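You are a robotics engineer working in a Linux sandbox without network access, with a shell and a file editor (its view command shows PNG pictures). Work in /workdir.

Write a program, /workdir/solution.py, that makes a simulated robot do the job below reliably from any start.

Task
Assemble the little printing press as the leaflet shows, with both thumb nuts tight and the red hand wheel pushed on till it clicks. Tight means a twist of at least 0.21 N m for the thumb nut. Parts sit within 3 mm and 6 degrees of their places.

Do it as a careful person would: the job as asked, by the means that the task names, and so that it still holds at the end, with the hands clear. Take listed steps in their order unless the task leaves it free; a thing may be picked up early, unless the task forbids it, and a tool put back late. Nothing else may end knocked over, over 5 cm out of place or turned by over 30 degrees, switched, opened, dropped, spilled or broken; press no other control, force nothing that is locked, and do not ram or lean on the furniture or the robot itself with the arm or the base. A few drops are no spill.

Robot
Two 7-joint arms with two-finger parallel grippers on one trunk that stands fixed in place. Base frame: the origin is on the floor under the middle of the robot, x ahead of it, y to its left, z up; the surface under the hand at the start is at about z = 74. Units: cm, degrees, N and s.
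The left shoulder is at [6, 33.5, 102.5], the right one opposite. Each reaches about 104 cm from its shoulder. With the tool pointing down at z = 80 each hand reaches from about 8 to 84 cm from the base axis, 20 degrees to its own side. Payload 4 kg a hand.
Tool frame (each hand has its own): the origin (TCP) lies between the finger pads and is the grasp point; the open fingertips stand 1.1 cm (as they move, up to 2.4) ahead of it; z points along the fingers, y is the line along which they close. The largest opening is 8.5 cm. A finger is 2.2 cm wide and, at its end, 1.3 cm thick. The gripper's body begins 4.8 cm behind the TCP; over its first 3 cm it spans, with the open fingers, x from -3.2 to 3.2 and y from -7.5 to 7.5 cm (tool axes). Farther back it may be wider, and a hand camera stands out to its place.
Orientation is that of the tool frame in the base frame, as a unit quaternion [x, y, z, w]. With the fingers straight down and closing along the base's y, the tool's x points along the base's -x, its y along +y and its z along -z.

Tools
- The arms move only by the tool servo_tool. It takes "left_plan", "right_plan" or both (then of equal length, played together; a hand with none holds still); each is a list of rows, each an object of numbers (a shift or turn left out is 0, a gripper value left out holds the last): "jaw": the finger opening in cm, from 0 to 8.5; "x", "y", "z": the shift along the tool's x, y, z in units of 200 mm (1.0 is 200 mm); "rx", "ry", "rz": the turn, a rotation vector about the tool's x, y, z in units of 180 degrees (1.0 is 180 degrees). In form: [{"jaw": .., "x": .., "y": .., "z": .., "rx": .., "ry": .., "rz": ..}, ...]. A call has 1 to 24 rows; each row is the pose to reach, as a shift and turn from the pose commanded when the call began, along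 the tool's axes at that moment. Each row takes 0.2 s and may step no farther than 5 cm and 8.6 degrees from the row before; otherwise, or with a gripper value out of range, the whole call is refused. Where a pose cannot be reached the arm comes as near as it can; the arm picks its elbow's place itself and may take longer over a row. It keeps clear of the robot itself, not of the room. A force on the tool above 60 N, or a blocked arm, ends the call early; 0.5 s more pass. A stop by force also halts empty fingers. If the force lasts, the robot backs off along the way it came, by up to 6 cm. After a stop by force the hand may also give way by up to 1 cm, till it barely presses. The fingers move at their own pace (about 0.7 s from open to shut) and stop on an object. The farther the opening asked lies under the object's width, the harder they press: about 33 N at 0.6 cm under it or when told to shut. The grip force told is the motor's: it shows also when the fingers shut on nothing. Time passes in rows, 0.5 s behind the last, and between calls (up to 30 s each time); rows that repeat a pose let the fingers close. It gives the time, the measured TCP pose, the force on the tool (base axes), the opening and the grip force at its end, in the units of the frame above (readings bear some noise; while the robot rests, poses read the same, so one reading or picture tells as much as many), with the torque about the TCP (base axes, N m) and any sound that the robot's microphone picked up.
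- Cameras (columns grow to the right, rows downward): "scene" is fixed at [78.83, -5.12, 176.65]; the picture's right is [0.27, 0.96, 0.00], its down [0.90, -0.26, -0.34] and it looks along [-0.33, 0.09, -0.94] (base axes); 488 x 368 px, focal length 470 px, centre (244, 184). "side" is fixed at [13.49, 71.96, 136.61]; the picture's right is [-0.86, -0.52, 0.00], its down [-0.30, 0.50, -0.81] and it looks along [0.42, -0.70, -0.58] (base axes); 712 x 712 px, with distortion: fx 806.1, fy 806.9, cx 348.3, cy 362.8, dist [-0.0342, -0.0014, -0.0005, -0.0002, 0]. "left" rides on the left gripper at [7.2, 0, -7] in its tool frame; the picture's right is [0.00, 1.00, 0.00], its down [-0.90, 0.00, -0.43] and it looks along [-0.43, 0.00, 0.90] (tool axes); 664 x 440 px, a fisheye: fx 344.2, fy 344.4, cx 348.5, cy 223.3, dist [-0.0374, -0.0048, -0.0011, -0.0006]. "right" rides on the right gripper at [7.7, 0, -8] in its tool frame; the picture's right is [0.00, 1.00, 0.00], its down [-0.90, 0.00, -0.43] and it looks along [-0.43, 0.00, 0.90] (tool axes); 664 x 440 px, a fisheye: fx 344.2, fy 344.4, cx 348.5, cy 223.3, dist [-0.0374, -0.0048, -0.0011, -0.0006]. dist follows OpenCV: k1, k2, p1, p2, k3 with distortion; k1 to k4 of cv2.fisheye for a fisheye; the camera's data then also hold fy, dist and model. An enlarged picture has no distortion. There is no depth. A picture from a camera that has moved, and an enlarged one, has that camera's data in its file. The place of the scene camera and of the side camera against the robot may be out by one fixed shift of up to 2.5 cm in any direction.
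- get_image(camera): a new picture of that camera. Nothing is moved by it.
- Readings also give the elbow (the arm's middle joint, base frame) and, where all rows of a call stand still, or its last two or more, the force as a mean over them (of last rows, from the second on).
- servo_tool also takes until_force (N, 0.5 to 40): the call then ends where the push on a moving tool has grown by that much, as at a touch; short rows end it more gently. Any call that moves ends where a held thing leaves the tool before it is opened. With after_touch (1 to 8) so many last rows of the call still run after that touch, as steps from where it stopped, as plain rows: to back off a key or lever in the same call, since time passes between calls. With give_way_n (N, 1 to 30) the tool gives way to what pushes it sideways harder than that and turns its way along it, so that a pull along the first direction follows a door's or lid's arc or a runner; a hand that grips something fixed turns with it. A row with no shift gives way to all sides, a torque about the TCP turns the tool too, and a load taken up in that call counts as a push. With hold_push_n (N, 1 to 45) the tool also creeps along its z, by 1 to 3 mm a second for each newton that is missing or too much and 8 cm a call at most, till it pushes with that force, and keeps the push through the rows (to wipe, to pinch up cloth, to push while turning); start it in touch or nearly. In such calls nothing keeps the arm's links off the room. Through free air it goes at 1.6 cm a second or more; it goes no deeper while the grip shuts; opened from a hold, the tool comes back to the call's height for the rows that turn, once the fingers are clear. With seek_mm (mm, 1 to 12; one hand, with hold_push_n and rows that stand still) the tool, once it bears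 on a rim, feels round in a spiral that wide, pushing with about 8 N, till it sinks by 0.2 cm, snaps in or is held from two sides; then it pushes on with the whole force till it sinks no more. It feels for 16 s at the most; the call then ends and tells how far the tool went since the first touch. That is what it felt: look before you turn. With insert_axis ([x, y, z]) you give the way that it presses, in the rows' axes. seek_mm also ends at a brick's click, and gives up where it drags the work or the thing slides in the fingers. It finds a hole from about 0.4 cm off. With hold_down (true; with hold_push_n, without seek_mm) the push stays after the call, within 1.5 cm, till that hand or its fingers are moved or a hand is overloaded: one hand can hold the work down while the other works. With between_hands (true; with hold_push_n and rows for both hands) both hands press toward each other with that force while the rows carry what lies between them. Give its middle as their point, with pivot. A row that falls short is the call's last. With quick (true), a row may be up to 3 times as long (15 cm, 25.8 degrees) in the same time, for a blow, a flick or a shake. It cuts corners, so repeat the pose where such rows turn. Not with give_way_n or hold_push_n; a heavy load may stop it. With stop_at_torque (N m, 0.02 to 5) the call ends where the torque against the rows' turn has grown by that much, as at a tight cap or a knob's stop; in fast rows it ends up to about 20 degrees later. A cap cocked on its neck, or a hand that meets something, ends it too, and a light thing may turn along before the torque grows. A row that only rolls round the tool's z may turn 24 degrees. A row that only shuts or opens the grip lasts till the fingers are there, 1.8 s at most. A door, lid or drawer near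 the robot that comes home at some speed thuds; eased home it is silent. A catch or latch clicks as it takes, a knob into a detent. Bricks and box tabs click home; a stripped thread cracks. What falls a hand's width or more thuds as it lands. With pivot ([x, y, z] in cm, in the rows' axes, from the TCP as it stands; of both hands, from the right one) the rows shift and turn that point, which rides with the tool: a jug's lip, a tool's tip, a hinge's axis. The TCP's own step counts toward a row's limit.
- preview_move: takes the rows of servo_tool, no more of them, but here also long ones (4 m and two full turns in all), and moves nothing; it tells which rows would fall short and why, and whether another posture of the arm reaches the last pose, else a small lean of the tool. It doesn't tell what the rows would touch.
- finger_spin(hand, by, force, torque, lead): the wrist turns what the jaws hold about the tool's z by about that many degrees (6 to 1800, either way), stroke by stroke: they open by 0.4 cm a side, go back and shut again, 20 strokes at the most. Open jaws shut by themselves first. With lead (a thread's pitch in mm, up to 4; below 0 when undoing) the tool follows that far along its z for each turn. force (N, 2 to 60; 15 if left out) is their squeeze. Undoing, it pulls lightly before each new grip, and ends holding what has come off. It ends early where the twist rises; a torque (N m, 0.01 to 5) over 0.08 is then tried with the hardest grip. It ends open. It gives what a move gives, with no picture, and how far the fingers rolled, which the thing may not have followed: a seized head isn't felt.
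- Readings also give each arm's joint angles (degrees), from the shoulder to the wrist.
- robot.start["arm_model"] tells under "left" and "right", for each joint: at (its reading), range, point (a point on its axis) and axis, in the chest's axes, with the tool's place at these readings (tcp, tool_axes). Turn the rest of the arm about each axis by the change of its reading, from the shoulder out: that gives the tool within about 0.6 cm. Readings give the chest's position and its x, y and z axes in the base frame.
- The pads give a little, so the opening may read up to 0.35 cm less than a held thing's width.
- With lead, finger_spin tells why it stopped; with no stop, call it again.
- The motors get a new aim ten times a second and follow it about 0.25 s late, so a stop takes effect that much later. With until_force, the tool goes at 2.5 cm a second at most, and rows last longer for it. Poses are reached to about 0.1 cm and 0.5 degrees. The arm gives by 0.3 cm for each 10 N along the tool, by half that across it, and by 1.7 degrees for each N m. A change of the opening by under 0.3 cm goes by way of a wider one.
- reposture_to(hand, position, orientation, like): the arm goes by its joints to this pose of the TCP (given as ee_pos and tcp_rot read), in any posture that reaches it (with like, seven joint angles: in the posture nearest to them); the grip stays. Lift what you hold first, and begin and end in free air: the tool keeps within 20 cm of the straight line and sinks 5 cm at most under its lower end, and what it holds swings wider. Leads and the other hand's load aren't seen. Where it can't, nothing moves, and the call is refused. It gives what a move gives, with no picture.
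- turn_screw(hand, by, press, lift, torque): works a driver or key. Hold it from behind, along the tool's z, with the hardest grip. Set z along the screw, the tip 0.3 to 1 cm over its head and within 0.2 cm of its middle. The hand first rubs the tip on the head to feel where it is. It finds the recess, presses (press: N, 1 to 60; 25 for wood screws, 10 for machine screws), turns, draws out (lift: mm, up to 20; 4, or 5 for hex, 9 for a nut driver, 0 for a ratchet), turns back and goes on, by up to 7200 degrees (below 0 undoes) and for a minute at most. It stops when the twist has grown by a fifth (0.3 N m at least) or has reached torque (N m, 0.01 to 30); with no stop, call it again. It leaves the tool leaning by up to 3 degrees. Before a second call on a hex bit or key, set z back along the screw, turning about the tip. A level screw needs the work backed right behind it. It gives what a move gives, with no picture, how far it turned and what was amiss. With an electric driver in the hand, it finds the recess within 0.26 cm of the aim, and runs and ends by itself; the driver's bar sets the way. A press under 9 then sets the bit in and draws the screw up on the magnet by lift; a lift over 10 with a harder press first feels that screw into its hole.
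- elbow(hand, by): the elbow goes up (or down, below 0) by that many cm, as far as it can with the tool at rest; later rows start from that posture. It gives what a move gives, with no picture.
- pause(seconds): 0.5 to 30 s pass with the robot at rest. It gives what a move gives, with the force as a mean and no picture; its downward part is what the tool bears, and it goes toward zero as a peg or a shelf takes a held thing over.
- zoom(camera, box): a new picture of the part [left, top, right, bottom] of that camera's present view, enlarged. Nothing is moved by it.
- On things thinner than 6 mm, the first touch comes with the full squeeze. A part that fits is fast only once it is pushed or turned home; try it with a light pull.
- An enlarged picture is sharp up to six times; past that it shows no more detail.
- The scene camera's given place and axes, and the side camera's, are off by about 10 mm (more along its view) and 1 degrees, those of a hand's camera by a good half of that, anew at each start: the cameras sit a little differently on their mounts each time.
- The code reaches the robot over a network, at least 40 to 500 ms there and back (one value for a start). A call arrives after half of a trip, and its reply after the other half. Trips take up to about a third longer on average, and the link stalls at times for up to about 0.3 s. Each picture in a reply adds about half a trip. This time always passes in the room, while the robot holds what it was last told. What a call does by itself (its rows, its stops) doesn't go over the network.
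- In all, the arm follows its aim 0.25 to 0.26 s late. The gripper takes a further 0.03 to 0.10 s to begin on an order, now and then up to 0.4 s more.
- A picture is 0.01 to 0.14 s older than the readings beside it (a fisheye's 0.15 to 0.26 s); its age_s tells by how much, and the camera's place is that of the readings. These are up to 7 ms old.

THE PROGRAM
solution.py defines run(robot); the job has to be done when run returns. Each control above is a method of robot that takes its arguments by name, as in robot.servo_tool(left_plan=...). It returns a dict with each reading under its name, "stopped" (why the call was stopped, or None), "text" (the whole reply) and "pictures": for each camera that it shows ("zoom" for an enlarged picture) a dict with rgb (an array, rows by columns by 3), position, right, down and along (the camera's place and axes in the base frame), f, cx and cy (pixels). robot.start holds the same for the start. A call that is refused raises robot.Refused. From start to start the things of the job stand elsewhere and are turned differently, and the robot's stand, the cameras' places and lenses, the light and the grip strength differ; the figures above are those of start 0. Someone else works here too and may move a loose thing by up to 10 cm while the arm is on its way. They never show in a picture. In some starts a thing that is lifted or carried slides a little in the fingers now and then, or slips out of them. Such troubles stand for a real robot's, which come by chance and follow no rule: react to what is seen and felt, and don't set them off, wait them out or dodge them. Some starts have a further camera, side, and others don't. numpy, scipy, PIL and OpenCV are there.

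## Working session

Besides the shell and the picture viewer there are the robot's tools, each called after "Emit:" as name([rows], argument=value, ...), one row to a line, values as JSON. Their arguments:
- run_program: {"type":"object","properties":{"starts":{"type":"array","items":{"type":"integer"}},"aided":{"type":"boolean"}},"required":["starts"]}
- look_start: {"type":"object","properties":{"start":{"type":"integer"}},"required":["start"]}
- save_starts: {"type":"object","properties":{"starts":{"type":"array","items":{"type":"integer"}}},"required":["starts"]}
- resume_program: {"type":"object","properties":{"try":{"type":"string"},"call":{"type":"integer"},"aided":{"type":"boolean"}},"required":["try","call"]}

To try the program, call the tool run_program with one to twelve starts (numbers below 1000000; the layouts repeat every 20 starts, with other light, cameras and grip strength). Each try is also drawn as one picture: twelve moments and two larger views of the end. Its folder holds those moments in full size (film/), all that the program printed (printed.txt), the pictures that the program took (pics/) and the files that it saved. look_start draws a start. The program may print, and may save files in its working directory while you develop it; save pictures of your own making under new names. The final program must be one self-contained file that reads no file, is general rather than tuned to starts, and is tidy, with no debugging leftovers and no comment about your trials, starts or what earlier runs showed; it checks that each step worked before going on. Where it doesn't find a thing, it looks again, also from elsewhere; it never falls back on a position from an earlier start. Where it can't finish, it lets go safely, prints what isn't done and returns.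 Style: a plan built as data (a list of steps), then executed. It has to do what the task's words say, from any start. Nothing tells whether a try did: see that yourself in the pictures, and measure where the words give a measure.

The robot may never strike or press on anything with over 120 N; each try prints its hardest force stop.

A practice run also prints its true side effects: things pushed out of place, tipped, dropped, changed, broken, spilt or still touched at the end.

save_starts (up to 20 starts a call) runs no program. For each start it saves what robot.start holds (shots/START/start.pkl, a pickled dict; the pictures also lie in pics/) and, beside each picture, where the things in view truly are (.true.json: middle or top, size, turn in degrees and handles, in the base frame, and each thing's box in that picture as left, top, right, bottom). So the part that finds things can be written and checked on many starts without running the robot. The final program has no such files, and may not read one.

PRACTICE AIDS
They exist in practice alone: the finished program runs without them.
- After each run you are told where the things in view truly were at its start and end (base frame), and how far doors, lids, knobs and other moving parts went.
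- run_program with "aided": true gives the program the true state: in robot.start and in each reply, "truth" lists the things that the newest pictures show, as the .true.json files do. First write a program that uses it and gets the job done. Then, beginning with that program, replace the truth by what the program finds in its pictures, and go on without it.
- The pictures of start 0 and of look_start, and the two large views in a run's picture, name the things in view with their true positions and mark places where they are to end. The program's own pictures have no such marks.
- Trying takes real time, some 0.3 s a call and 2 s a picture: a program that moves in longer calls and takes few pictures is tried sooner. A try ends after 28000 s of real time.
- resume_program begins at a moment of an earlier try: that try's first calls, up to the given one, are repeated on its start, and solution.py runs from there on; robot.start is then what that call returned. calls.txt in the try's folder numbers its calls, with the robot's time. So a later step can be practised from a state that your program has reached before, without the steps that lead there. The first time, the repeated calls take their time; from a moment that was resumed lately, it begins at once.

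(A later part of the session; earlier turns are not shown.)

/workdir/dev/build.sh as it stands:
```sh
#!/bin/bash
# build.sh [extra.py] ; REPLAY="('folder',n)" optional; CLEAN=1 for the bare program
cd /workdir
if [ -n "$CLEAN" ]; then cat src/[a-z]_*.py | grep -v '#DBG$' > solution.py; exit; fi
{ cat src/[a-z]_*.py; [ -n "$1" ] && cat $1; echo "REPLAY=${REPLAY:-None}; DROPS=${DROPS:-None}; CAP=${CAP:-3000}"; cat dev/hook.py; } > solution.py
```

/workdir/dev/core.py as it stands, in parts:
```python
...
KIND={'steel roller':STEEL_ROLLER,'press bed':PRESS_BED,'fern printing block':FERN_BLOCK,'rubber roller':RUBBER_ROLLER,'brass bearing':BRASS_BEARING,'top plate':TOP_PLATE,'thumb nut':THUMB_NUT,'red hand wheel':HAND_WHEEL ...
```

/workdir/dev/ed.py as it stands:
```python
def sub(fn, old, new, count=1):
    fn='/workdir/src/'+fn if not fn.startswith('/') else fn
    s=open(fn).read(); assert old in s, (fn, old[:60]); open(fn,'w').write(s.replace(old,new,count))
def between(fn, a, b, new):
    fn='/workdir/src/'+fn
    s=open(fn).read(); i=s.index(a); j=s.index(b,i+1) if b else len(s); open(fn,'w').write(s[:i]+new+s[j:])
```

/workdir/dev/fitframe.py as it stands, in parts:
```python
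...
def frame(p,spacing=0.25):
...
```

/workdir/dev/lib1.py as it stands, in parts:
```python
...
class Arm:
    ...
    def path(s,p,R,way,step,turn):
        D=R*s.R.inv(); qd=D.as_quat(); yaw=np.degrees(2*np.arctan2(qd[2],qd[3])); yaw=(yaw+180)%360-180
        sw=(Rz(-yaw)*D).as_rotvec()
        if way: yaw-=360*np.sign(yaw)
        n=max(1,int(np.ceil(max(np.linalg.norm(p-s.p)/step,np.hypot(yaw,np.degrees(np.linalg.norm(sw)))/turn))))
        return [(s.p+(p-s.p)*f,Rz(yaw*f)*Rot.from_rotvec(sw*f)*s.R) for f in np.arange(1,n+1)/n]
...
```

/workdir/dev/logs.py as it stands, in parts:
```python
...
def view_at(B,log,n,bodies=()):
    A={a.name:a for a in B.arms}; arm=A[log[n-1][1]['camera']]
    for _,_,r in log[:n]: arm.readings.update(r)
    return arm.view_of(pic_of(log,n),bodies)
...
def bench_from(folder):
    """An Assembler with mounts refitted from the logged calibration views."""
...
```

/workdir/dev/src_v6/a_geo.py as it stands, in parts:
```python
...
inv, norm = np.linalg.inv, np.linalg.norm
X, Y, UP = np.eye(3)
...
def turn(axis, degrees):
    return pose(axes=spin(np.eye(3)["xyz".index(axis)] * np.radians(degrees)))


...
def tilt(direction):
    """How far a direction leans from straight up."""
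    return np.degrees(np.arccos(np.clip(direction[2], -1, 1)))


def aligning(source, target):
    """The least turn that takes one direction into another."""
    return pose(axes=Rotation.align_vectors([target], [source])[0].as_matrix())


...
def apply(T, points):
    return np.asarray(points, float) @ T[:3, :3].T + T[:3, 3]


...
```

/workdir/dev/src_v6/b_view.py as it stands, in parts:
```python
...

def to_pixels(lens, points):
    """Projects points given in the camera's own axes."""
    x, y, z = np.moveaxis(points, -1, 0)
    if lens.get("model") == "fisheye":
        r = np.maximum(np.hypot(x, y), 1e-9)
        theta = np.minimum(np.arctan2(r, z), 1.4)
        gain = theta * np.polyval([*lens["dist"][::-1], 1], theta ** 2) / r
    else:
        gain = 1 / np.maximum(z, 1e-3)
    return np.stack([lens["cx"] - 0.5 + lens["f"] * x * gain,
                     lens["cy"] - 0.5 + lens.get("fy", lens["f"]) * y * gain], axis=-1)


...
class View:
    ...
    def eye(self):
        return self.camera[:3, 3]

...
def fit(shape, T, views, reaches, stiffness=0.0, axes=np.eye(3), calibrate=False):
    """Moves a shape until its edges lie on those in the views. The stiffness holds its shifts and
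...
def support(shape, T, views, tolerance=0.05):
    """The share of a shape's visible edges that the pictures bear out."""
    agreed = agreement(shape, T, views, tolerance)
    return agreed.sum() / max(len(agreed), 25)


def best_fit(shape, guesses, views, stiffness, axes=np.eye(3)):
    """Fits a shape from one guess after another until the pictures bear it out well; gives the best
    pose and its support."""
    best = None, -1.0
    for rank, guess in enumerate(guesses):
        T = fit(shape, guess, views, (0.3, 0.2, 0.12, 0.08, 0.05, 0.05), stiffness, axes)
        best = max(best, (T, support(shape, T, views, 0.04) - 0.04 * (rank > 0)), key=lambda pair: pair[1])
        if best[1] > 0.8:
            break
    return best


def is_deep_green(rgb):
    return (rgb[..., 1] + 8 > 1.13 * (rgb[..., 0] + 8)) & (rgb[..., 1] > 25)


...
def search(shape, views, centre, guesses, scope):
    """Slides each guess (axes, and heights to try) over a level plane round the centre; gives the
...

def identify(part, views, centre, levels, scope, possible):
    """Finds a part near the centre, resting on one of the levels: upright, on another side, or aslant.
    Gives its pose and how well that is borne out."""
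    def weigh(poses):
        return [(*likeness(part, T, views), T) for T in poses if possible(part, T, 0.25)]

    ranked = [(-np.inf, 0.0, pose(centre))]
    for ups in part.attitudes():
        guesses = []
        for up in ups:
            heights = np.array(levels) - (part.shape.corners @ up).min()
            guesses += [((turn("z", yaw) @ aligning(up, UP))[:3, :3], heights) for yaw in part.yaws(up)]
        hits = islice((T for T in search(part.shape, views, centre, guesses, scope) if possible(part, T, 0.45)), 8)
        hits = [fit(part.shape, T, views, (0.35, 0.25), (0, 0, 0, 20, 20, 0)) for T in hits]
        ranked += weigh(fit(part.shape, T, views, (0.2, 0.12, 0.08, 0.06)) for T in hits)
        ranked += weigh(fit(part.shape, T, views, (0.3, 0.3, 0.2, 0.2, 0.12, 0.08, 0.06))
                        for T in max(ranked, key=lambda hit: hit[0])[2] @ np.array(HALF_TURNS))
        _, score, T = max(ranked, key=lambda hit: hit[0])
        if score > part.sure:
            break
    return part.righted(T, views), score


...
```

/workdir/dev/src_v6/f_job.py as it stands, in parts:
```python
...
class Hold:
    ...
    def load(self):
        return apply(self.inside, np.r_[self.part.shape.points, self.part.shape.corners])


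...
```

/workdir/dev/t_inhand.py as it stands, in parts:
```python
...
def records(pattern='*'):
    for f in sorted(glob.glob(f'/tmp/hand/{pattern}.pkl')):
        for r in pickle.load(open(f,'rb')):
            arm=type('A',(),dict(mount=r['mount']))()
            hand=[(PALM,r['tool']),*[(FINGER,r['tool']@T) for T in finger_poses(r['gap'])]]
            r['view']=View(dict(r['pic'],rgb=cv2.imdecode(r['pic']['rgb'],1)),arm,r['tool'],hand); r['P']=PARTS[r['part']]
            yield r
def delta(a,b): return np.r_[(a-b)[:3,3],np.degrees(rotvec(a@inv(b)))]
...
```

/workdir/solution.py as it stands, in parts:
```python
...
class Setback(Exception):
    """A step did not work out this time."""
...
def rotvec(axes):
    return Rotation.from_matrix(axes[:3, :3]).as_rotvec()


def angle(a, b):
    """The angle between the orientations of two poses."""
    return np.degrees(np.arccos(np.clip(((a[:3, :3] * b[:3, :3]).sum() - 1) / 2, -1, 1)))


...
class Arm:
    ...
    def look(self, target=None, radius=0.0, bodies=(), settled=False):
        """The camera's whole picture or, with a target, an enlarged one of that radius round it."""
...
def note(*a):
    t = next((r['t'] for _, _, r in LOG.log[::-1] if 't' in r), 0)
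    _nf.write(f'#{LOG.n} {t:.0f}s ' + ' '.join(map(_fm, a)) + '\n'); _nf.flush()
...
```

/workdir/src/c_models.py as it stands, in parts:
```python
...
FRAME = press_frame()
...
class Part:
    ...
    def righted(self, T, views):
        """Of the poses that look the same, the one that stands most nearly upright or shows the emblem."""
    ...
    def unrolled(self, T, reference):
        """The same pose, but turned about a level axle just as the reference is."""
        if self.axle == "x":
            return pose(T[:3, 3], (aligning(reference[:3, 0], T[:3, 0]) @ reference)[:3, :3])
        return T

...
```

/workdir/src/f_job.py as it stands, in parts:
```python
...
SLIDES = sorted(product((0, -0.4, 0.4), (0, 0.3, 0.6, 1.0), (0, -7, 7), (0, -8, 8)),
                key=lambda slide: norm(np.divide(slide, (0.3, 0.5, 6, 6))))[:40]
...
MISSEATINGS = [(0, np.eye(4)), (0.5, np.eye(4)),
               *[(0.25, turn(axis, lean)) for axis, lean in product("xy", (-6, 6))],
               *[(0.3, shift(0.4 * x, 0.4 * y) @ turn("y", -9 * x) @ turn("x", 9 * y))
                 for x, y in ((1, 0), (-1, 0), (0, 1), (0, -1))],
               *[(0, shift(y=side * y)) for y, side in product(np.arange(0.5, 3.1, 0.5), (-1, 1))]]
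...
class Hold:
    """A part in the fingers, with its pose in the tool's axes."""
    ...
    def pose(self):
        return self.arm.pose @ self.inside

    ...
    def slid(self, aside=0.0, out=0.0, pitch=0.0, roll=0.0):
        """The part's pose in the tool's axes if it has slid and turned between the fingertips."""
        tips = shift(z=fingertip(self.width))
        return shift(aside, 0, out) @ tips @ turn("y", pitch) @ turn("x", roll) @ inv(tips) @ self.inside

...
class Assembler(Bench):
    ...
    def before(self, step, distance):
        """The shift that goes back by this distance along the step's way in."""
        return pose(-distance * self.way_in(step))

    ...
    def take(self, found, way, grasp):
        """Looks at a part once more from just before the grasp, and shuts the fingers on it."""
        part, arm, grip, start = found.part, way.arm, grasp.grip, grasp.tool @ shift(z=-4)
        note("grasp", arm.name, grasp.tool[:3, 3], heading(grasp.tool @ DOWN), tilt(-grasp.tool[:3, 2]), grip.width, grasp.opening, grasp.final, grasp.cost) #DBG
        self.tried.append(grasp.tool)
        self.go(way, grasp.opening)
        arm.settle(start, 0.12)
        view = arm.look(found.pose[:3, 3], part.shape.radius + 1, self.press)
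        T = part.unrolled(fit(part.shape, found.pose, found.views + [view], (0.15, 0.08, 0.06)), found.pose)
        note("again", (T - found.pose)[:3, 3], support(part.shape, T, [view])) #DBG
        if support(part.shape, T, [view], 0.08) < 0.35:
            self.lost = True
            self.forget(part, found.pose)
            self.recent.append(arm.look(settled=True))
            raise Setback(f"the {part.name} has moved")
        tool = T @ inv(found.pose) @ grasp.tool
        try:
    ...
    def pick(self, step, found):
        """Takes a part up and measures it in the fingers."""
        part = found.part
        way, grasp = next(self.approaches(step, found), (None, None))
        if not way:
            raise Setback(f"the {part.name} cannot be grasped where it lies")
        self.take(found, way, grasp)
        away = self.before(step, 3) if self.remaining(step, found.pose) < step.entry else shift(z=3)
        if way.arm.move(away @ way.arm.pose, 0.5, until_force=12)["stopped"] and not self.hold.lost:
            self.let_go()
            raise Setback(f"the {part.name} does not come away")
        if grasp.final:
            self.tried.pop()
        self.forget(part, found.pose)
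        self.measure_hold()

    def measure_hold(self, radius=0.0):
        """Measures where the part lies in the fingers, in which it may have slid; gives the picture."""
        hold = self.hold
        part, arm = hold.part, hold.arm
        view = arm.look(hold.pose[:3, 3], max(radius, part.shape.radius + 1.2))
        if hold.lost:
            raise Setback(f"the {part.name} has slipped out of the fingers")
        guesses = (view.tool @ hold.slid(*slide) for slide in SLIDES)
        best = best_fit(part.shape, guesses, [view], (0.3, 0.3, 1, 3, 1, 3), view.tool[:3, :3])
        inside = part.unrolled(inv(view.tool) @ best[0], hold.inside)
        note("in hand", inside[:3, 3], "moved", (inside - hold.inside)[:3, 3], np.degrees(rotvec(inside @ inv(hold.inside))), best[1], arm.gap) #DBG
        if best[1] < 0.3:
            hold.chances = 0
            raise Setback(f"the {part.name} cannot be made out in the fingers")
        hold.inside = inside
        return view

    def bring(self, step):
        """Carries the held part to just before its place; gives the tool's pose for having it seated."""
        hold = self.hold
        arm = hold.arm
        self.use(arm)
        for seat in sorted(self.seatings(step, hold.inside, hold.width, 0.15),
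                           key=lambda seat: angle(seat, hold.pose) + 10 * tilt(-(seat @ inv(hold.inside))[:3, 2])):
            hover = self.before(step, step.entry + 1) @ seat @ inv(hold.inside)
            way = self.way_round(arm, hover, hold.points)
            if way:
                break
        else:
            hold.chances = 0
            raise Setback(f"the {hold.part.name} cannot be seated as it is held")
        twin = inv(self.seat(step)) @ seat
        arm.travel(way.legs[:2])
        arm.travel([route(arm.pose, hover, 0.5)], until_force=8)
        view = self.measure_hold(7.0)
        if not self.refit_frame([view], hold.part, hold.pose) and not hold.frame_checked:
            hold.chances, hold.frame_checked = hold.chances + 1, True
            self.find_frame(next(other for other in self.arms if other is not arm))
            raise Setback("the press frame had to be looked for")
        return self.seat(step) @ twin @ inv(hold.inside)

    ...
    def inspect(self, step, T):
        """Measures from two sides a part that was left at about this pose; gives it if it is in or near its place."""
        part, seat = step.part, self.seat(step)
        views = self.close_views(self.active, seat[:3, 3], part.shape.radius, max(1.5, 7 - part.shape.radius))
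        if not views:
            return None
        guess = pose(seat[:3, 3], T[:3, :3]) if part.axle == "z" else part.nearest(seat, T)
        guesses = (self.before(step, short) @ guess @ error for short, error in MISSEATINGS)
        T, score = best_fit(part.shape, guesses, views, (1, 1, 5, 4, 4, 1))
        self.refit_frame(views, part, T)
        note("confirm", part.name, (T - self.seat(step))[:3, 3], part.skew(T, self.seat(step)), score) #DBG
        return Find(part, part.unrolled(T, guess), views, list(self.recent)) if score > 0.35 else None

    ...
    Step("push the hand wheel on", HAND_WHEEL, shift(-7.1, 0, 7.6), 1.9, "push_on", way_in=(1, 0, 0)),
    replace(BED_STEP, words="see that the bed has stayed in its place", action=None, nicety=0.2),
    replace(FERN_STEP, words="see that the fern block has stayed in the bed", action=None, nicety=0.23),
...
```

```bash
cd /workdir; cat > /tmp/e.py <<'E'
exec(open('/workdir/dev/ed.py').read())
sub('b_view.py','''def identify(part,''','''def levelled(part, T, views):
    """The pose with the part lying quite flat, if it nearly does and the pictures allow that."""
    up = max((T[:3, :3] @ apply(twin, side) for twin in part.twins for side in (UP, *part.sides)), key=lambda up: up[2])
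    flat = fit(part.shape, pose(T[:3, 3], (aligning(up, UP) @ T)[:3, :3]), views, (0.12, 0.08, 0.06), NO_TILTING)
    return flat if tilt(up) < 8 and support(part.shape, flat, views) > support(part.shape, T, views) - 0.08 else T


def identify(part,''')
sub('b_view.py','return part.righted(T, views), score','return levelled(part, part.righted(T, views), views), score')
sub('b_view.py','''def to_pixels(''','''NO_TILTING = (0, 0, 0, 1e7, 1e7, 0)


def to_pixels(''')
sub('f_job.py','found.views + [view], (0.15, 0.08, 0.06))','found.views + [view], (0.15, 0.08, 0.06), NO_TILTING)')
E
python /tmp/e.py; cat > /tmp/b.py <<'E'
exec(open('/workdir/dev/logs.py').read())
np.set_printoptions(precision=2,suppress=True,linewidth=200)
cv2.setNumThreads(1)
PARTS={p.name:p for p in KIND.values()}
for f in sys.argv[1:]:
    B,log,notes=bench_from('runs/'+f)
    for i,l in enumerate(notes):
        m=re.search(r'#(\d+) \S+ examined (.*?) \[(.*?)\] \[(.*?)\] (\S+) (\S+) (\S+) (left|right)',l)
        if m and 'grasps' in notes[i+1] and float(m[6])<12 and m[2] in('fern block','bearing','thumb nut','press bed'):
            n=int(m[1]); P=PARTS[m[2]]; zs=[k for k in range(n-12,n+1) if log[k-1][0]=='zoom'][-2:]
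            views=[view_at(B,log,k,[(FRAME,B.frame)]) for k in zs]
            T=fit(P.shape,pose(np.array(m[4].split(),float))@turn('z',float(m[5])),views,(0.3,0.3,0.2,0.2,0.12,0.08,0.06))
            F=fit(P.shape,pose(T[:3,3],(aligning(T[:3,2],UP)@T)[:3,:3]),views,(0.12,0.08,0.06),NO_TILTING)
            print(f[-3:],n,m[2][:6],'live',m[6],m[7],'free',round(tilt(T[:3,2]),1),round(support(P.shape,T,views),2),'flat',round(support(P.shape,F,views),2),(F-T)[:3,3],'z',round(F[2,3]-B.frame[2,3],2))
E
python /tmp/b.py 017_start200 017_start202 017_start208 020_start221 020_start222
```

```text
200 102 press  live 0.16 0.78 free 0.2 0.78 flat 0.78 [ 0.  0. -0.] z 0.51
200 141 fern b live 5.17 0.63 free 3.5 0.58 flat 0.6 [ 0.02 -0.05 -0.  ] z 0.67
200 218 bearin live 2.02 0.77 free 2.0 0.77 flat 0.77 [-0.02 -0.   -0.  ] z 0.79
200 248 bearin live 1.1 0.81 free 1.1 0.81 flat 0.82 [ 0.01  0.   -0.01] z 0.73
200 290 bearin live 0.73 0.75 free 3.2 0.67 flat 0.74 [ 0.01 -0.04  0.01] z 0.71
200 369 thumb  live 4.22 0.71 free 4.2 0.71 flat 0.73 [-0.01 -0.03 -0.01] z 0.34
200 426 thumb  live 4.55 0.78 free 4.6 0.78 flat 0.73 [ 0.02 -0.01 -0.01] z 0.24
202 106 press  live 0.2 0.89 free 0.2 0.89 flat 0.88 [ 0. -0. -0.] z 0.43
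202 144 fern b live 5.37 0.76 free 5.4 0.76 flat 0.65 [0.05 0.   0.01] z 0.67
202 276 bearin live 0.91 0.75 free 0.9 0.75 flat 0.76 [-0.   -0.    0.01] z 0.74
202 335 bearin live 0.78 0.79 free 0.8 0.78 flat 0.79 [ 0.    0.   -0.01] z 0.77
202 420 thumb  live 2.94 0.84 free 2.9 0.83 flat 0.76 [-0.02  0.   -0.04] z 0.89
202 475 thumb  live 0.71 0.79 free 0.8 0.78 flat 0.78 [ 0.01 -0.    0.  ] z 0.89
208 106 press  live 0.67 0.83 free 0.7 0.83 flat 0.84 [-0.    0.    0.01] z 0.5
208 147 fern b live 3.5 0.72 free 3.4 0.71 flat 0.64 [ 0.04 -0.01  0.04] z 0.79
208 259 bearin live 0.38 0.8 free 0.4 0.8 flat 0.8 [ 0.   -0.    0.01] z 0.77
208 309 bearin live 0.77 0.81 free 0.8 0.81 flat 0.8 [-0.    0.01 -0.  ] z 0.81
208 446 thumb  live 2.57 0.79 free 2.6 0.78 flat 0.76 [0.01 0.   0.01] z 0.92
221 111 press  live 3.16 0.84 free 3.2 0.84 flat 0.55 [-0.01 -0.01 -0.21] z 0.29
221 163 fern b live 4.85 0.79 free 4.8 0.79 flat 0.75 [0.01 0.02 0.05] z 0.74
221 284 bearin live 1.38 0.8 free 1.4 0.8 flat 0.79 [ 0.    0.01 -0.01] z 0.8
221 317 bearin live 1.84 0.78 free 1.8 0.78 flat 0.77 [0.02 0.   0.  ] z 0.78
221 349 bearin live 0.98 0.78 free 1.0 0.78 flat 0.79 [0.01 0.   0.  ] z 0.82
221 381 bearin live 0.53 0.8 free 0.6 0.79 flat 0.8 [0. 0. 0.] z 0.78
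221 417 bearin live 1.63 0.79 free 1.5 0.78 flat 0.79 [ 0.01 -0.    0.01] z 0.74
221 451 bearin live 0.89 0.79 free 0.9 0.78 flat 0.79 [0. 0. 0.] z 0.83
222 114 press  live 0.41 0.92 free 0.4 0.92 flat 0.92 [-0. -0. -0.] z 0.48
222 197 fern b live 3.97 0.75 free 4.0 0.75 flat 0.71 [ 0.   -0.01 -0.05] z 0.67
222 215 fern b live 0.23 0.78 free 0.2 0.78 flat 0.79 [-0. -0. -0.] z 0.6
222 323 bearin live 1.26 0.75 free 1.2 0.75 flat 0.72 [-0. -0. -0.] z 0.75
222 371 bearin live 0.5 0.79 free 0.5 0.79 flat 0.79 [0. 0. 0.] z 0.8
222 398 bearin live 0.79 0.8 free 0.8 0.8 flat 0.8 [ 0.  0. -0.] z 0.81
222 506 thumb  live 1.52 0.79 free 1.4 0.77 flat 0.75 [-0.01 -0.01 -0.01] z 0.87
222 565 thumb  live 0.93 0.81 free 0.8 0.81 flat 0.79 [-0.01  0.01 -0.01] z 0.87
```

```bash
cd /workdir; sed -i 's/support(part.shape, T, views) - 0.08 else T/support(part.shape, T, views) - 0.15 else T/' src/b_view.py; for s in $(seq 212 223); do echo -n "$s: "; grep -E "confirm (press|fern)|straightened|STEP see" runs/020_start$s/notes.txt | sed -E 's/^#[0-9]+ [0-9]+s //; s/confirm press bed/B/; s/confirm fern block/F/; s/STEP see.*/|/; s/(\]) [0-9.]+ [0-9.]+$/\1/; s/straightened.*/S/' | tail -8 | tr '\n' ' '; echo; done; grep start /tmp/hand/log.txt
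```

```text
212: B [-0.02 0.02 -0.03] F [-0.02 0.05 -0] | B [-0.05 0.02 -0] | F [0 -0.02 -0.02] 
213: B [0.03 -0.04 0.01] F [-0.04 -0.06 0.25] F [0.03 0.02 -0] | B [0.04 -0.03 -0.01] | F [0.06 -0.02 -0.02] 
214: B [0.16 0.04 0.25] S B [-0.02 -0.03 -0.02] F [0.08 0.09 0] | B [-0.01 0.13 0.01] | F [0.04 -0.05 -0.03] 
215: B [0.04 0.05 -0.01] F [-0.04 0.08 0] | B [0.01 0.15 -0.01] | F [-0.02 -0.04 -0.03] 
216: F [-0.08 -0.43 0.01] F [-0.11 -0.23 0.01] F [-0.11 -0.41 -0] F [-0.14 -0.13 -0.01] | B [-0.1 -0.15 -0.01] | F [-0.04 0.04 -0.02] 
217: B [-0.02 0.07 0] F [-0 0.07 -0.01] | B [-0.03 0.09 -0] | F [-0.06 -0.02 0] 
218: B [0.07 0.04 -0.02] F [-0.14 -0.33 -0.02] 
219: B [0.01 0.01 -0.02] F [0.04 0.01 -0.03] | B [0.05 0.08 -0] | F [-0 -0.08 -0.02] 
220: B [0.03 0.08 0] F [-0.07 -0.09 -0.01] | B [-0.05 -0.01 -0.02] | F [-0.08 -0.08 -0] 
221: B [0.09 -0.01 -0.01] F [-0.05 0.04 -0.02] 
222: B [0.06 0.16 0.01] S B [0.04 0.02 -0.02] F [-0.03 -0.04 -0.01] | B [0.06 -0.02 -0] | F [-0.05 -0.07 -0.02] 
223: B [0.03 0.03 -0.01] F [0.04 0.03 0] | B [0.03 0.12 -0.03] | F [-0.04 -0.08 -0] 
017_start201 20 499
017_start200 20 512
017_start202 22 560
017_start203 24 641
020_start218 6 318
```

```bash
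cd /workdir; sed -i 's/action=None, nicety=0.2)/action=None, nicety=0.18)/' src/f_job.py; python dev/t_inhand.py '020_start218'; sleep 400;  grep start /tmp/hand/log.txt
```

```text
218 70 steel  p prior 0.66 | stiff 0.71 [-0.01 -0.01  0.06] | first 0.73 [-0.01 -0.01  0.14] | used 0.73 [-0.01 -0.01 -0.01  0.    0.14 -0.03]
218 75 steel  H prior 0.84 | stiff 0.86 [ 0.   -0.    0.21] | first 0.87 [ 0.01 -0.02  0.34] | used 0.87 [ 0.01  0.   -0.02  0.    0.34  0.02]
218 118 press  p prior 0.66 | stiff 0.77 [ 0.    0.01 -0.25] | first 0.91 [-0.02  0.06 -0.5 ] | used 0.91 [-0.02 -0.04  0.06  0.04 -0.5  -0.27]
218 123 press  H prior 0.87 | stiff 0.89 [-0.    0.   -0.12] | first 0.89 [-0.01  0.   -0.08] | used 0.89 [-0.01 -0.    0.    0.08 -0.08  0.01]
218 166 fern b p prior 0.55 | stiff 0.83 [-0.02 -0.01  0.74] | first 0.90 [-0.06  0.03  0.47] | used 0.90 [-0.06 -0.01  0.03 -0.29  0.47 -0.2 ]
218 171 fern b H prior 0.70 | stiff 0.75 [ 0.01  0.01 -1.01] | first 0.76 [-0.    0.03 -1.2 ] | used 0.88 [-0.16 -0.03  0.23  0.15 -2.36 -0.11]
017_start201 20 499
017_start200 20 512
017_start202 22 560
017_start203 24 641
020_start218 6 318
017_start206 20 533
020_start216 44 1202
017_start208 21 540
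```

```bash
cd /workdir; cat > /tmp/c.py <<'E'
src=open('/workdir/dev/t_inhand.py').read().split("if __name__")[0]; exec(src)
import os
for f in sorted(glob.glob('/tmp/hand/*.pkl')):
    tag=os.path.basename(f)[:-4]
    if os.path.exists(f'/tmp/hand/{tag}.cand'): continue
    out=[]
    for r in records(tag):
        v,P=r['view'],r['P']; h=Hold(P,None,r['width'],r['prior'],0); C=[]
        for sl in SLIDES:
            T=fit(P.shape,v.tool@h.slid(*sl),[v],(0.3,0.2,0.12,0.08,0.05,0.05),(0.3,0.3,1,3,1,3),v.tool[:3,:3])
            C.append((support(P.shape,T,[v],0.04),delta(P.unrolled(inv(v.tool)@T,r['prior']),r['prior'])))
            if len(C)==1 and C[0][0]>0.8: break
        out.append((r['tag'][-3:],r['n'],r['part'][:6],'H' if r['radius'] else 'p',support(P.shape,v.tool@r['prior'],[v],0.04),C))
    pickle.dump(out,open(f'/tmp/hand/{tag}.cand','wb'))
E
time python /tmp/c.py; cat > /tmp/d.py <<'E'
import pickle,glob,numpy as np
np.set_printoptions(precision=2,suppress=True,linewidth=220)
def pen(d): return min(0.25,np.abs(d)@np.array([0.8,0.8,0.2,0.015,0.015,0.015]))
for f in sorted(glob.glob('/tmp/hand/*.cand')):
    for tag,n,part,kind,s0,C in pickle.load(open(f,'rb')):
        old=max(enumerate(C),key=lambda c:c[1][0]-0.04*(c[0]>0))[1]
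        new=max(C,key=lambda c:c[0]-pen(c[1]))
        big=lambda d: np.abs(d[:3]).max()>0.1 or np.abs(d[3:]).max()>3
        if big(old[1]) or big(new[1]): print(tag,n,part,kind,f'{s0:.2f} first {C[0][0]:.2f}',C[0][1][[0,2,4]],f'old {old[0]:.2f}',old[1],'same' if new is old else f'new {new[0]:.2f} {new[1]}')
E
python /tmp/d.py
```

```text
200 151 fern b p 0.44 first 0.73 [0.05 0.02 0.6 ] old 0.78 [ 0.04  0.06  0.03 -6.    0.69 -0.67] new 0.76 [ 0.06  0.    0.02 -1.78  1.    1.69]
200 195 rubber H 0.50 first 0.66 [-0.14  0.01  0.25] old 0.66 [-0.14 -0.02  0.01 -0.    0.25  0.13] new 0.67 [-0.14 -0.01  0.02 -0.    0.08  0.13]
200 264 bearin H 0.65 first 0.84 [-0.    0.    3.04] old 0.84 [-0.   -0.02  0.   -0.04  3.04 -0.53] same
200 310 bearin H 0.70 first 0.82 [ 0.   -0.    3.01] old 0.82 [ 0.   -0.02 -0.   -0.25  3.01  0.19] same
201 115 press  p 0.33 first 0.90 [-0.11 -0.   -1.2 ] old 0.90 [-0.11 -0.12 -0.   -0.33 -1.2   1.1 ] same
202 154 fern b p 0.44 first 0.76 [-0.09 -0.01 -1.09] old 0.87 [-0.08  0.06 -0.01 -5.85 -0.95 -0.11] new 0.86 [-0.08  0.06 -0.02 -5.74 -0.71  0.03]
202 235 bearin p 0.36 first 0.52 [-0.16 -0.04  5.11] old 0.71 [ 0.04  0.04 -0.03  0.08 24.38 -0.59] same
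202 261 bearin p 0.56 first 0.74 [-0.03 -0.01  1.81] old 0.79 [-0.19 -0.01  0.25 -0.56  3.1   0.2 ] new 0.74 [-0.03 -0.03 -0.01 -0.99  1.81  0.08]
203 92 steel  H 0.38 first 0.73 [0.1  0.04 0.95] old 0.82 [-0.01 -0.    0.28  0.   -1.04 -0.01] new 0.82 [ 0.02 -0.    0.24  0.   -0.68 -0.02]
203 136 press  H 0.35 first 0.60 [0.2  0.13 3.78] old 0.82 [ 0.05 -0.02  0.3  -0.2   2.91  0.15] new 0.82 [ 0.03 -0.01  0.32 -0.2   2.83  0.17]
203 483 thumb  p 0.51 first 0.75 [-0.03  0.    1.62] old 0.80 [-0.12  0.    0.07  0.13  2.86 -0.21] new 0.75 [-0.03  0.    0.    0.44  1.62 -0.12]
206 156 fern b H 0.61 first 0.74 [ 0.01  0.03 -0.83] old 0.86 [-0.16 -0.01  0.24 -0.09 -2.32 -0.19] new 0.74 [ 0.01 -0.01  0.03  0.13 -0.83  0.05]
208 158 fern b p 0.43 first 0.61 [-0.05 -0.   -1.66] old 0.80 [-0.12  0.07  0.08 -7.21 -2.77 -1.13] same
208 366 top pl H 0.25 first 0.41 [ 0.05  0.02 -4.46] old 0.88 [  0.    -0.    -0.08   0.48 -13.05   0.35] same
208 410 thumb  H 0.73 first 0.78 [-0.   -0.    0.21] old 0.84 [-0.13  0.01  0.27 -0.04  2.24  0.07] new 0.78 [-0.    0.   -0.   -0.07  0.21  0.09]
216 125 press  H 0.19 first 0.46 [ 0.07 -0.03 -1.32] old 0.68 [  0.19  -0.11  -1.81  -0.12 -19.34   1.71] same
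216 236 fern b H 0.44 first 0.78 [0.07 0.   0.73] old 0.84 [-0.1  -0.02  0.25  0.22 -2.78 -0.41] new 0.82 [ 0.05  0.05  0.02 -0.15  0.53 -0.93]
216 463 fern b p 0.48 first 0.78 [-0.07  0.04 -0.27] old 0.84 [-0.11  0.01  0.09 -0.9  -0.73  0.22] same
216 519 fern b p 0.30 first 0.87 [-0.11  0.01  0.04] old 0.87 [-0.11 -0.01  0.01  0.26  0.04  0.29] same
216 922 bearin p 0.59 first 0.75 [-0.04 -0.02 -0.74] old 0.83 [-0.11 -0.02  0.06 -0.09  1.32 -0.19] same
216 975 top pl H 0.27 first 0.57 [-0.03  0.04 -1.28] old 0.92 [-0.02  0.01  0.29 -0.06 -4.6   0.08] same
216 1085 thumb  p 0.26 first 0.81 [-0.18 -0.03  2.39] old 0.81 [-0.18  0.02 -0.03 -0.16  2.39  0.18] same
218 171 fern b H 0.70 first 0.76 [-0.    0.03 -1.2 ] old 0.88 [-0.17 -0.03  0.23  0.01 -2.56 -0.15] new 0.87 [-0.07 -0.04  0.11 -0.22 -1.81 -0.18]
real	7m33.704s
user	4m39.904s
sys	0m2.488s
```

```bash
cd /workdir; pkill -f xargs; pkill -f dump_hand; cat > /tmp/e.py <<'E'
exec(open('/workdir/dev/ed.py').read())
between('b_view.py','def best_fit(','def is_deep_green','''def best_fit(shape, guesses, views, stiffness, reluctance, axes=np.eye(3)):
    """Fits a shape from one guess after another until the pictures bear it out well; gives the best
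    pose and its support. Leaving the first guess costs up to the reluctance, least along the z axis."""
    fits = []
    for guess in guesses:
        T = fit(shape, guess, views, (0.3, 0.2, 0.12, 0.08, 0.05, 0.05), stiffness, axes)
        change = abs((T - guesses[0])[:3, 3] @ axes) @ (3.2, 3.2, 0.8) + 0.07 * angle(T, guesses[0])
        score = support(shape, T, views, 0.04)
        fits.append((score - reluctance * min(1.0, change), T, score))
        if fits[-1][0] > 0.8 - 0.25 * reluctance:
            break
    return max(fits, key=lambda entry: entry[0])[1:]


''')
between('f_job.py','    def measure_hold(','    def bring(','''    def measure_hold(self):
        """Measures where the part lies in the fingers, in which it may have slid."""
        hold = self.hold
        part, arm = hold.part, hold.arm
        view = arm.look(hold.pose[:3, 3], part.shape.radius + 1.2)
        if hold.lost:
            raise Setback(f"the {part.name} has slipped out of the fingers")
        guesses = [view.tool @ hold.slid(*slide) for slide in SLIDES]
        T, score = best_fit(part.shape, guesses, [view], (0.3, 0.3, 1, 3, 1, 3), 0.25, view.tool[:3, :3])
        inside = part.unrolled(inv(view.tool) @ T, hold.inside)
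        note("in hand", inside[:3, 3], "moved", (inside - hold.inside)[:3, 3], np.degrees(rotvec(inside @ inv(hold.inside))), score, arm.gap) #DBG
        if score < 0.4:
            hold.chances = 0
            raise Setback(f"the {part.name} cannot be made out in the fingers")
        hold.inside = inside

''')
sub('f_job.py','''        view = self.measure_hold(7.0)
''','''        self.measure_hold()
        view = arm.look(hold.pose[:3, 3], max(7.0, hold.part.shape.radius + 1.2), settled=True)
''')
sub('f_job.py','''        guesses = (self.before(step, short) @ guess @ error for short, error in MISSEATINGS)
        T, score = best_fit(part.shape, guesses, views, (1, 1, 5, 4, 4, 1))
''','''        guesses = [self.before(step, short) @ guess @ error for short, error in MISSEATINGS]
        T, score = best_fit(part.shape, guesses, views, (1, 1, 5, 4, 4, 1), 0.04)
''')
E
python /tmp/e.py; CAP=4500 dev/build.sh; python -m pyflakes solution.py 2>&1 | head; sed -n 1,60p dev/t_right.py
```

```text
python3.13: No module named pyflakes
# geometric dry run of the righting logic: python dev/t_right.py seed count [part words]
exec(open('/workdir/dev/core.py').read())
import time
st=pickle.load(open('/workdir/shots/0/start.pkl','rb'))
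class R:
    Refused=KeyError; start=st
class V:
    blockers=[]
def setarm(a,T,j):
    a.readings[a.name+'_ee_pos']=T[:3,3]; a.readings[a.name+'_tcp_rot']=Rotation.from_matrix(T[:3,:3]).as_quat(); a.readings[a.name+'_joint angles']=j
def command(a,control,**k):
    if control=='reposture_to':
        T=pose(k['position'],Rotation.from_quat(k['orientation']).as_matrix()); j=np.array(k['like'],float)
        j=a.follow(j,route(a.forward(j)[0],T))[1]; setarm(a,T,j)
    return dict(stopped=None)
def play(a,poses,jaw=None,**o):
    room,j=a.follow(a.joints,poses); setarm(a,poses[-1],j); a.readings['stopped']=None; return dict(stopped='x' if o.get('until_force')==3 else None)
Arm.command,Arm.play,Arm.look=command,play,lambda a,*x,**k:V()
Arm.set_jaw=lambda a,o:a.readings.__setitem__(a.name+'_finger_gap',o or G['w'])
G={}
fit=lambda shape,T,*a,**k:T
support=lambda *a,**k:1.0
Assembler.measure_hold=lambda s,r=0:V()
Assembler.refit_frame=lambda s,*v:True
_ap=Assembler.approaches
def ap(s,step,found):
    for w,g in _ap(s,step,found):
        G['w']=g.grip.width; G['log'].append(f"{w.arm.name[0]}{'F' if g.final else 'r' if g.grip not in found.part.grips else 'n'} lean{tilt(-g.tool[:3,2]):.0f} c{g.cost:.0f}"); yield w,g
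Assembler.approaches=ap
def settle(part,T,level):
    """falls on to the nearest flat side"""
    ups=[apply(tw,u) for tw in part.twins for u in (UP,*part.sides)]
    def ok(u):
        p=unit(T[2,:3]+np.linspace(0,1,15)[:,None]*(u-T[2,:3])); return u@T[2,:3]>.995 or (u@T[2,:3]>0 and (np.diff(-(part.shape.corners@p.T).min(0))<1e-6).all())
    up=max(ups,key=lambda u:u@T[2,:3]+ok(u)); Rm=aligning(T[:3,:3]@up,UP)[:3,:3]@T[:3,:3]
    return pose([*T[:2,3],level-(part.shape.corners@up).min()],Rm)
rng=np.random.default_rng(int(sys.argv[1]))
for n in range(int(sys.argv[2])):
    steps=[k for k,s in enumerate(PLAN[:10]) if len(sys.argv)<4 or any(w in s.part.name for w in sys.argv[3:])]
    k=rng.choice(steps); step=PLAN[k]; part=step.part
    A=Assembler(R()); A.frame=A.board=shift(rng.uniform(35,50),rng.uniform(-10,15),74.6)@turn('z',rng.uniform(-3,3)); A.leaflet=A.frame@shift(21.4,0,-.6)
    for s in PLAN[:k]: A.seated.append((s.part,inv(A.frame)@A.seat(s)))
    A.remap()
    for a in A.arms: A.park(a)
    while True:
        ups=[UP,*part.sides]+([unit(np.array([-1,0,1.]))] if part is HAND_WHEEL else []); up=ups[rng.integers(len(ups))]
        xy=rng.uniform((-16,-34),(19,34)) if rng.random()<.5 else rng.uniform((-10,-14),(10,14))
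        if os.environ.get('PRESS'): xy=rng.uniform((-8,-10),(8,10))
        T=A.frame@shift(*xy)@turn('z',rng.uniform(0,360))@aligning(up,UP)
        pts=apply(T,np.r_[part.shape.points,part.shape.corners]); h=A.terrain.under(pts)
        if np.ptp(h)<.05 and not os.environ.get('PRESS'): T[2,3]+=h.max()-pts[:,2].min(); break
        if os.environ.get('PRESS'):
            level=74.6+rng.choice([0,.7,.7,5.25,5.25,10.85]); T[2,3]+=level-pts[:,2].min(); pts=apply(T,np.r_[part.shape.points,part.shape.corners])
            solid=lambda p,d:np.any([sh.holds(apply(inv(at),p),d) for sh,at in A.press+[(BOARD,A.board)]],axis=0)
            if not solid(pts,.03).any() and solid(np.array([[*T[:2,3],level-.1]]),0)[0] and A.terrain.under(T[None,:3,3])[0]<level+.2: break
    if os.environ.get('ONLY') and n!=int(os.environ['ONLY']): continue
    t=time.time(); G['log']=[]; rel=(inv(A.frame)@T)[:3,3].round(1); res='LOOP'
    for it in range(8):
        if part.axle=='x': T=part.righted(T,[])
        elif part.emblem is None: T=part.righted(T,[])
```

```bash
cd /workdir; sed -n 60,80p dev/t_right.py; timeout 500 python dev/t_right.py 5 14 2>&1 | tail -16
```

```text
        elif part.emblem is None: T=part.righted(T,[])
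        try:
            A.pick(step,Find(part,T,[],[]))
            if A.hold.chances:
                try: A.bring(step); res='ok'; break
                except Setback as e: G['log'].append(str(e))
            T=A.lay_down(); A.last_seen=None; T=settle(part,T,74.6); G['log'].append(f"laid {(inv(A.frame)@T)[:2,3].round()} t{tilt(part.top(T)):.0f}")
        except Setback as e:
            if A.last_seen is not None and 'where it lay' in str(e):
                G['log'].append(f'drag {(A.last_seen-T[:3,3])[:2].round(1)}'); T=pose(A.last_seen,T[:3,:3]); A.last_seen=None
                pts=apply(T,np.r_[part.shape.points,part.shape.corners]); T[2,3]+=min(0,A.terrain.under(T[None,:3,3])[0]-pts[:,2].min()); continue
            A.last_seen=None; res='FAIL '+str(e); break
    print(n,res,part.name,np.round(up,1),rel,'frame',A.frame[:2,3].round(),'|','; '.join(G['log']),f'{time.time()-t:.0f}s',flush=True)
0 ok top plate [0. 1. 0.] [-8.8  1.6  2.9] frame [47.  3.] | lr lean45 c74; laid [12. 18.] t0; lF lean0 c0 4s
1 ok bearing [0. 0. 1.] [15.3 25.3  0.8] frame [48. -8.] | lF lean0 c1 1s
2 ok thumb nut [-0. -0. -1.] [-4.6 20.8  0.8] frame [ 46. -10.] | rn lean30 c76; laid [ 0. 26.] t90; lF lean45 c12 10s
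3 ok bearing [0. 0. 1.] [-4.8 20.4  0.8] frame [37.  7.] | lF lean0 c1 1s
4 ok thumb nut [0. 0. 1.] [13.6 -9.   0.8] frame [43. -4.] | rF lean0 c0 1s
5 ok hand wheel [0. 0. 1.] [  6.4 -26.7   2.9] frame [41. 13.] | rF lean0 c0 3s
6 ok thumb nut [-0. -0. -1.] [11.9 -8.1  0.8] frame [41. 10.] | ln lean30 c76; laid [14.  0.] t90; lF lean45 c11 10s
7 ok press bed [-1. -0. -0.] [-0.4 12.8  2.8] frame [49. 15.] | lr lean15 c71; laid [-2. 30.] t0; lF lean0 c1 3s
8 ok bearing [-0. -0. -1.] [ 8.5 -4.8  0.8] frame [ 41. -10.] | rn lean60 c91; laid [12. -2.] t90; rF lean60 c14 21s
9 ok top plate [0. 1. 0.] [14.  22.4  2.9] frame [38. 11.] | lr lean15 c72; laid [12. 20.] t0; lF lean0 c0 6s
10 ok bearing [1. 0. 0.] [ 14.3 -15.    1. ] frame [43. -4.] | rn lean0 c64; laid [ 10. -24.] t0; rF lean0 c1 8s
11 ok bearing [1. 0. 0.] [ 7.8 -0.5  1. ] frame [ 36. -10.] | rn lean30 c63; laid [14.  4.] t0; rF lean0 c1 6s
12 ok rubber roller [0. 0. 1.] [ 8.8 -3.5  1.4] frame [45. 11.] | ln lean60 c40; laid [ 10. -26.] t0; lF lean0 c0 4s
13 ok steel roller [0. 0. 1.] [ 13.2 -32.6   1.4] frame [47. -4.] | rF lean0 c0 1s
```

```bash
cd /workdir; CAP=4500 dev/build.sh; python -c "import ast;ast.parse(open('solution.py').read())"
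```

```text
(no output)
```

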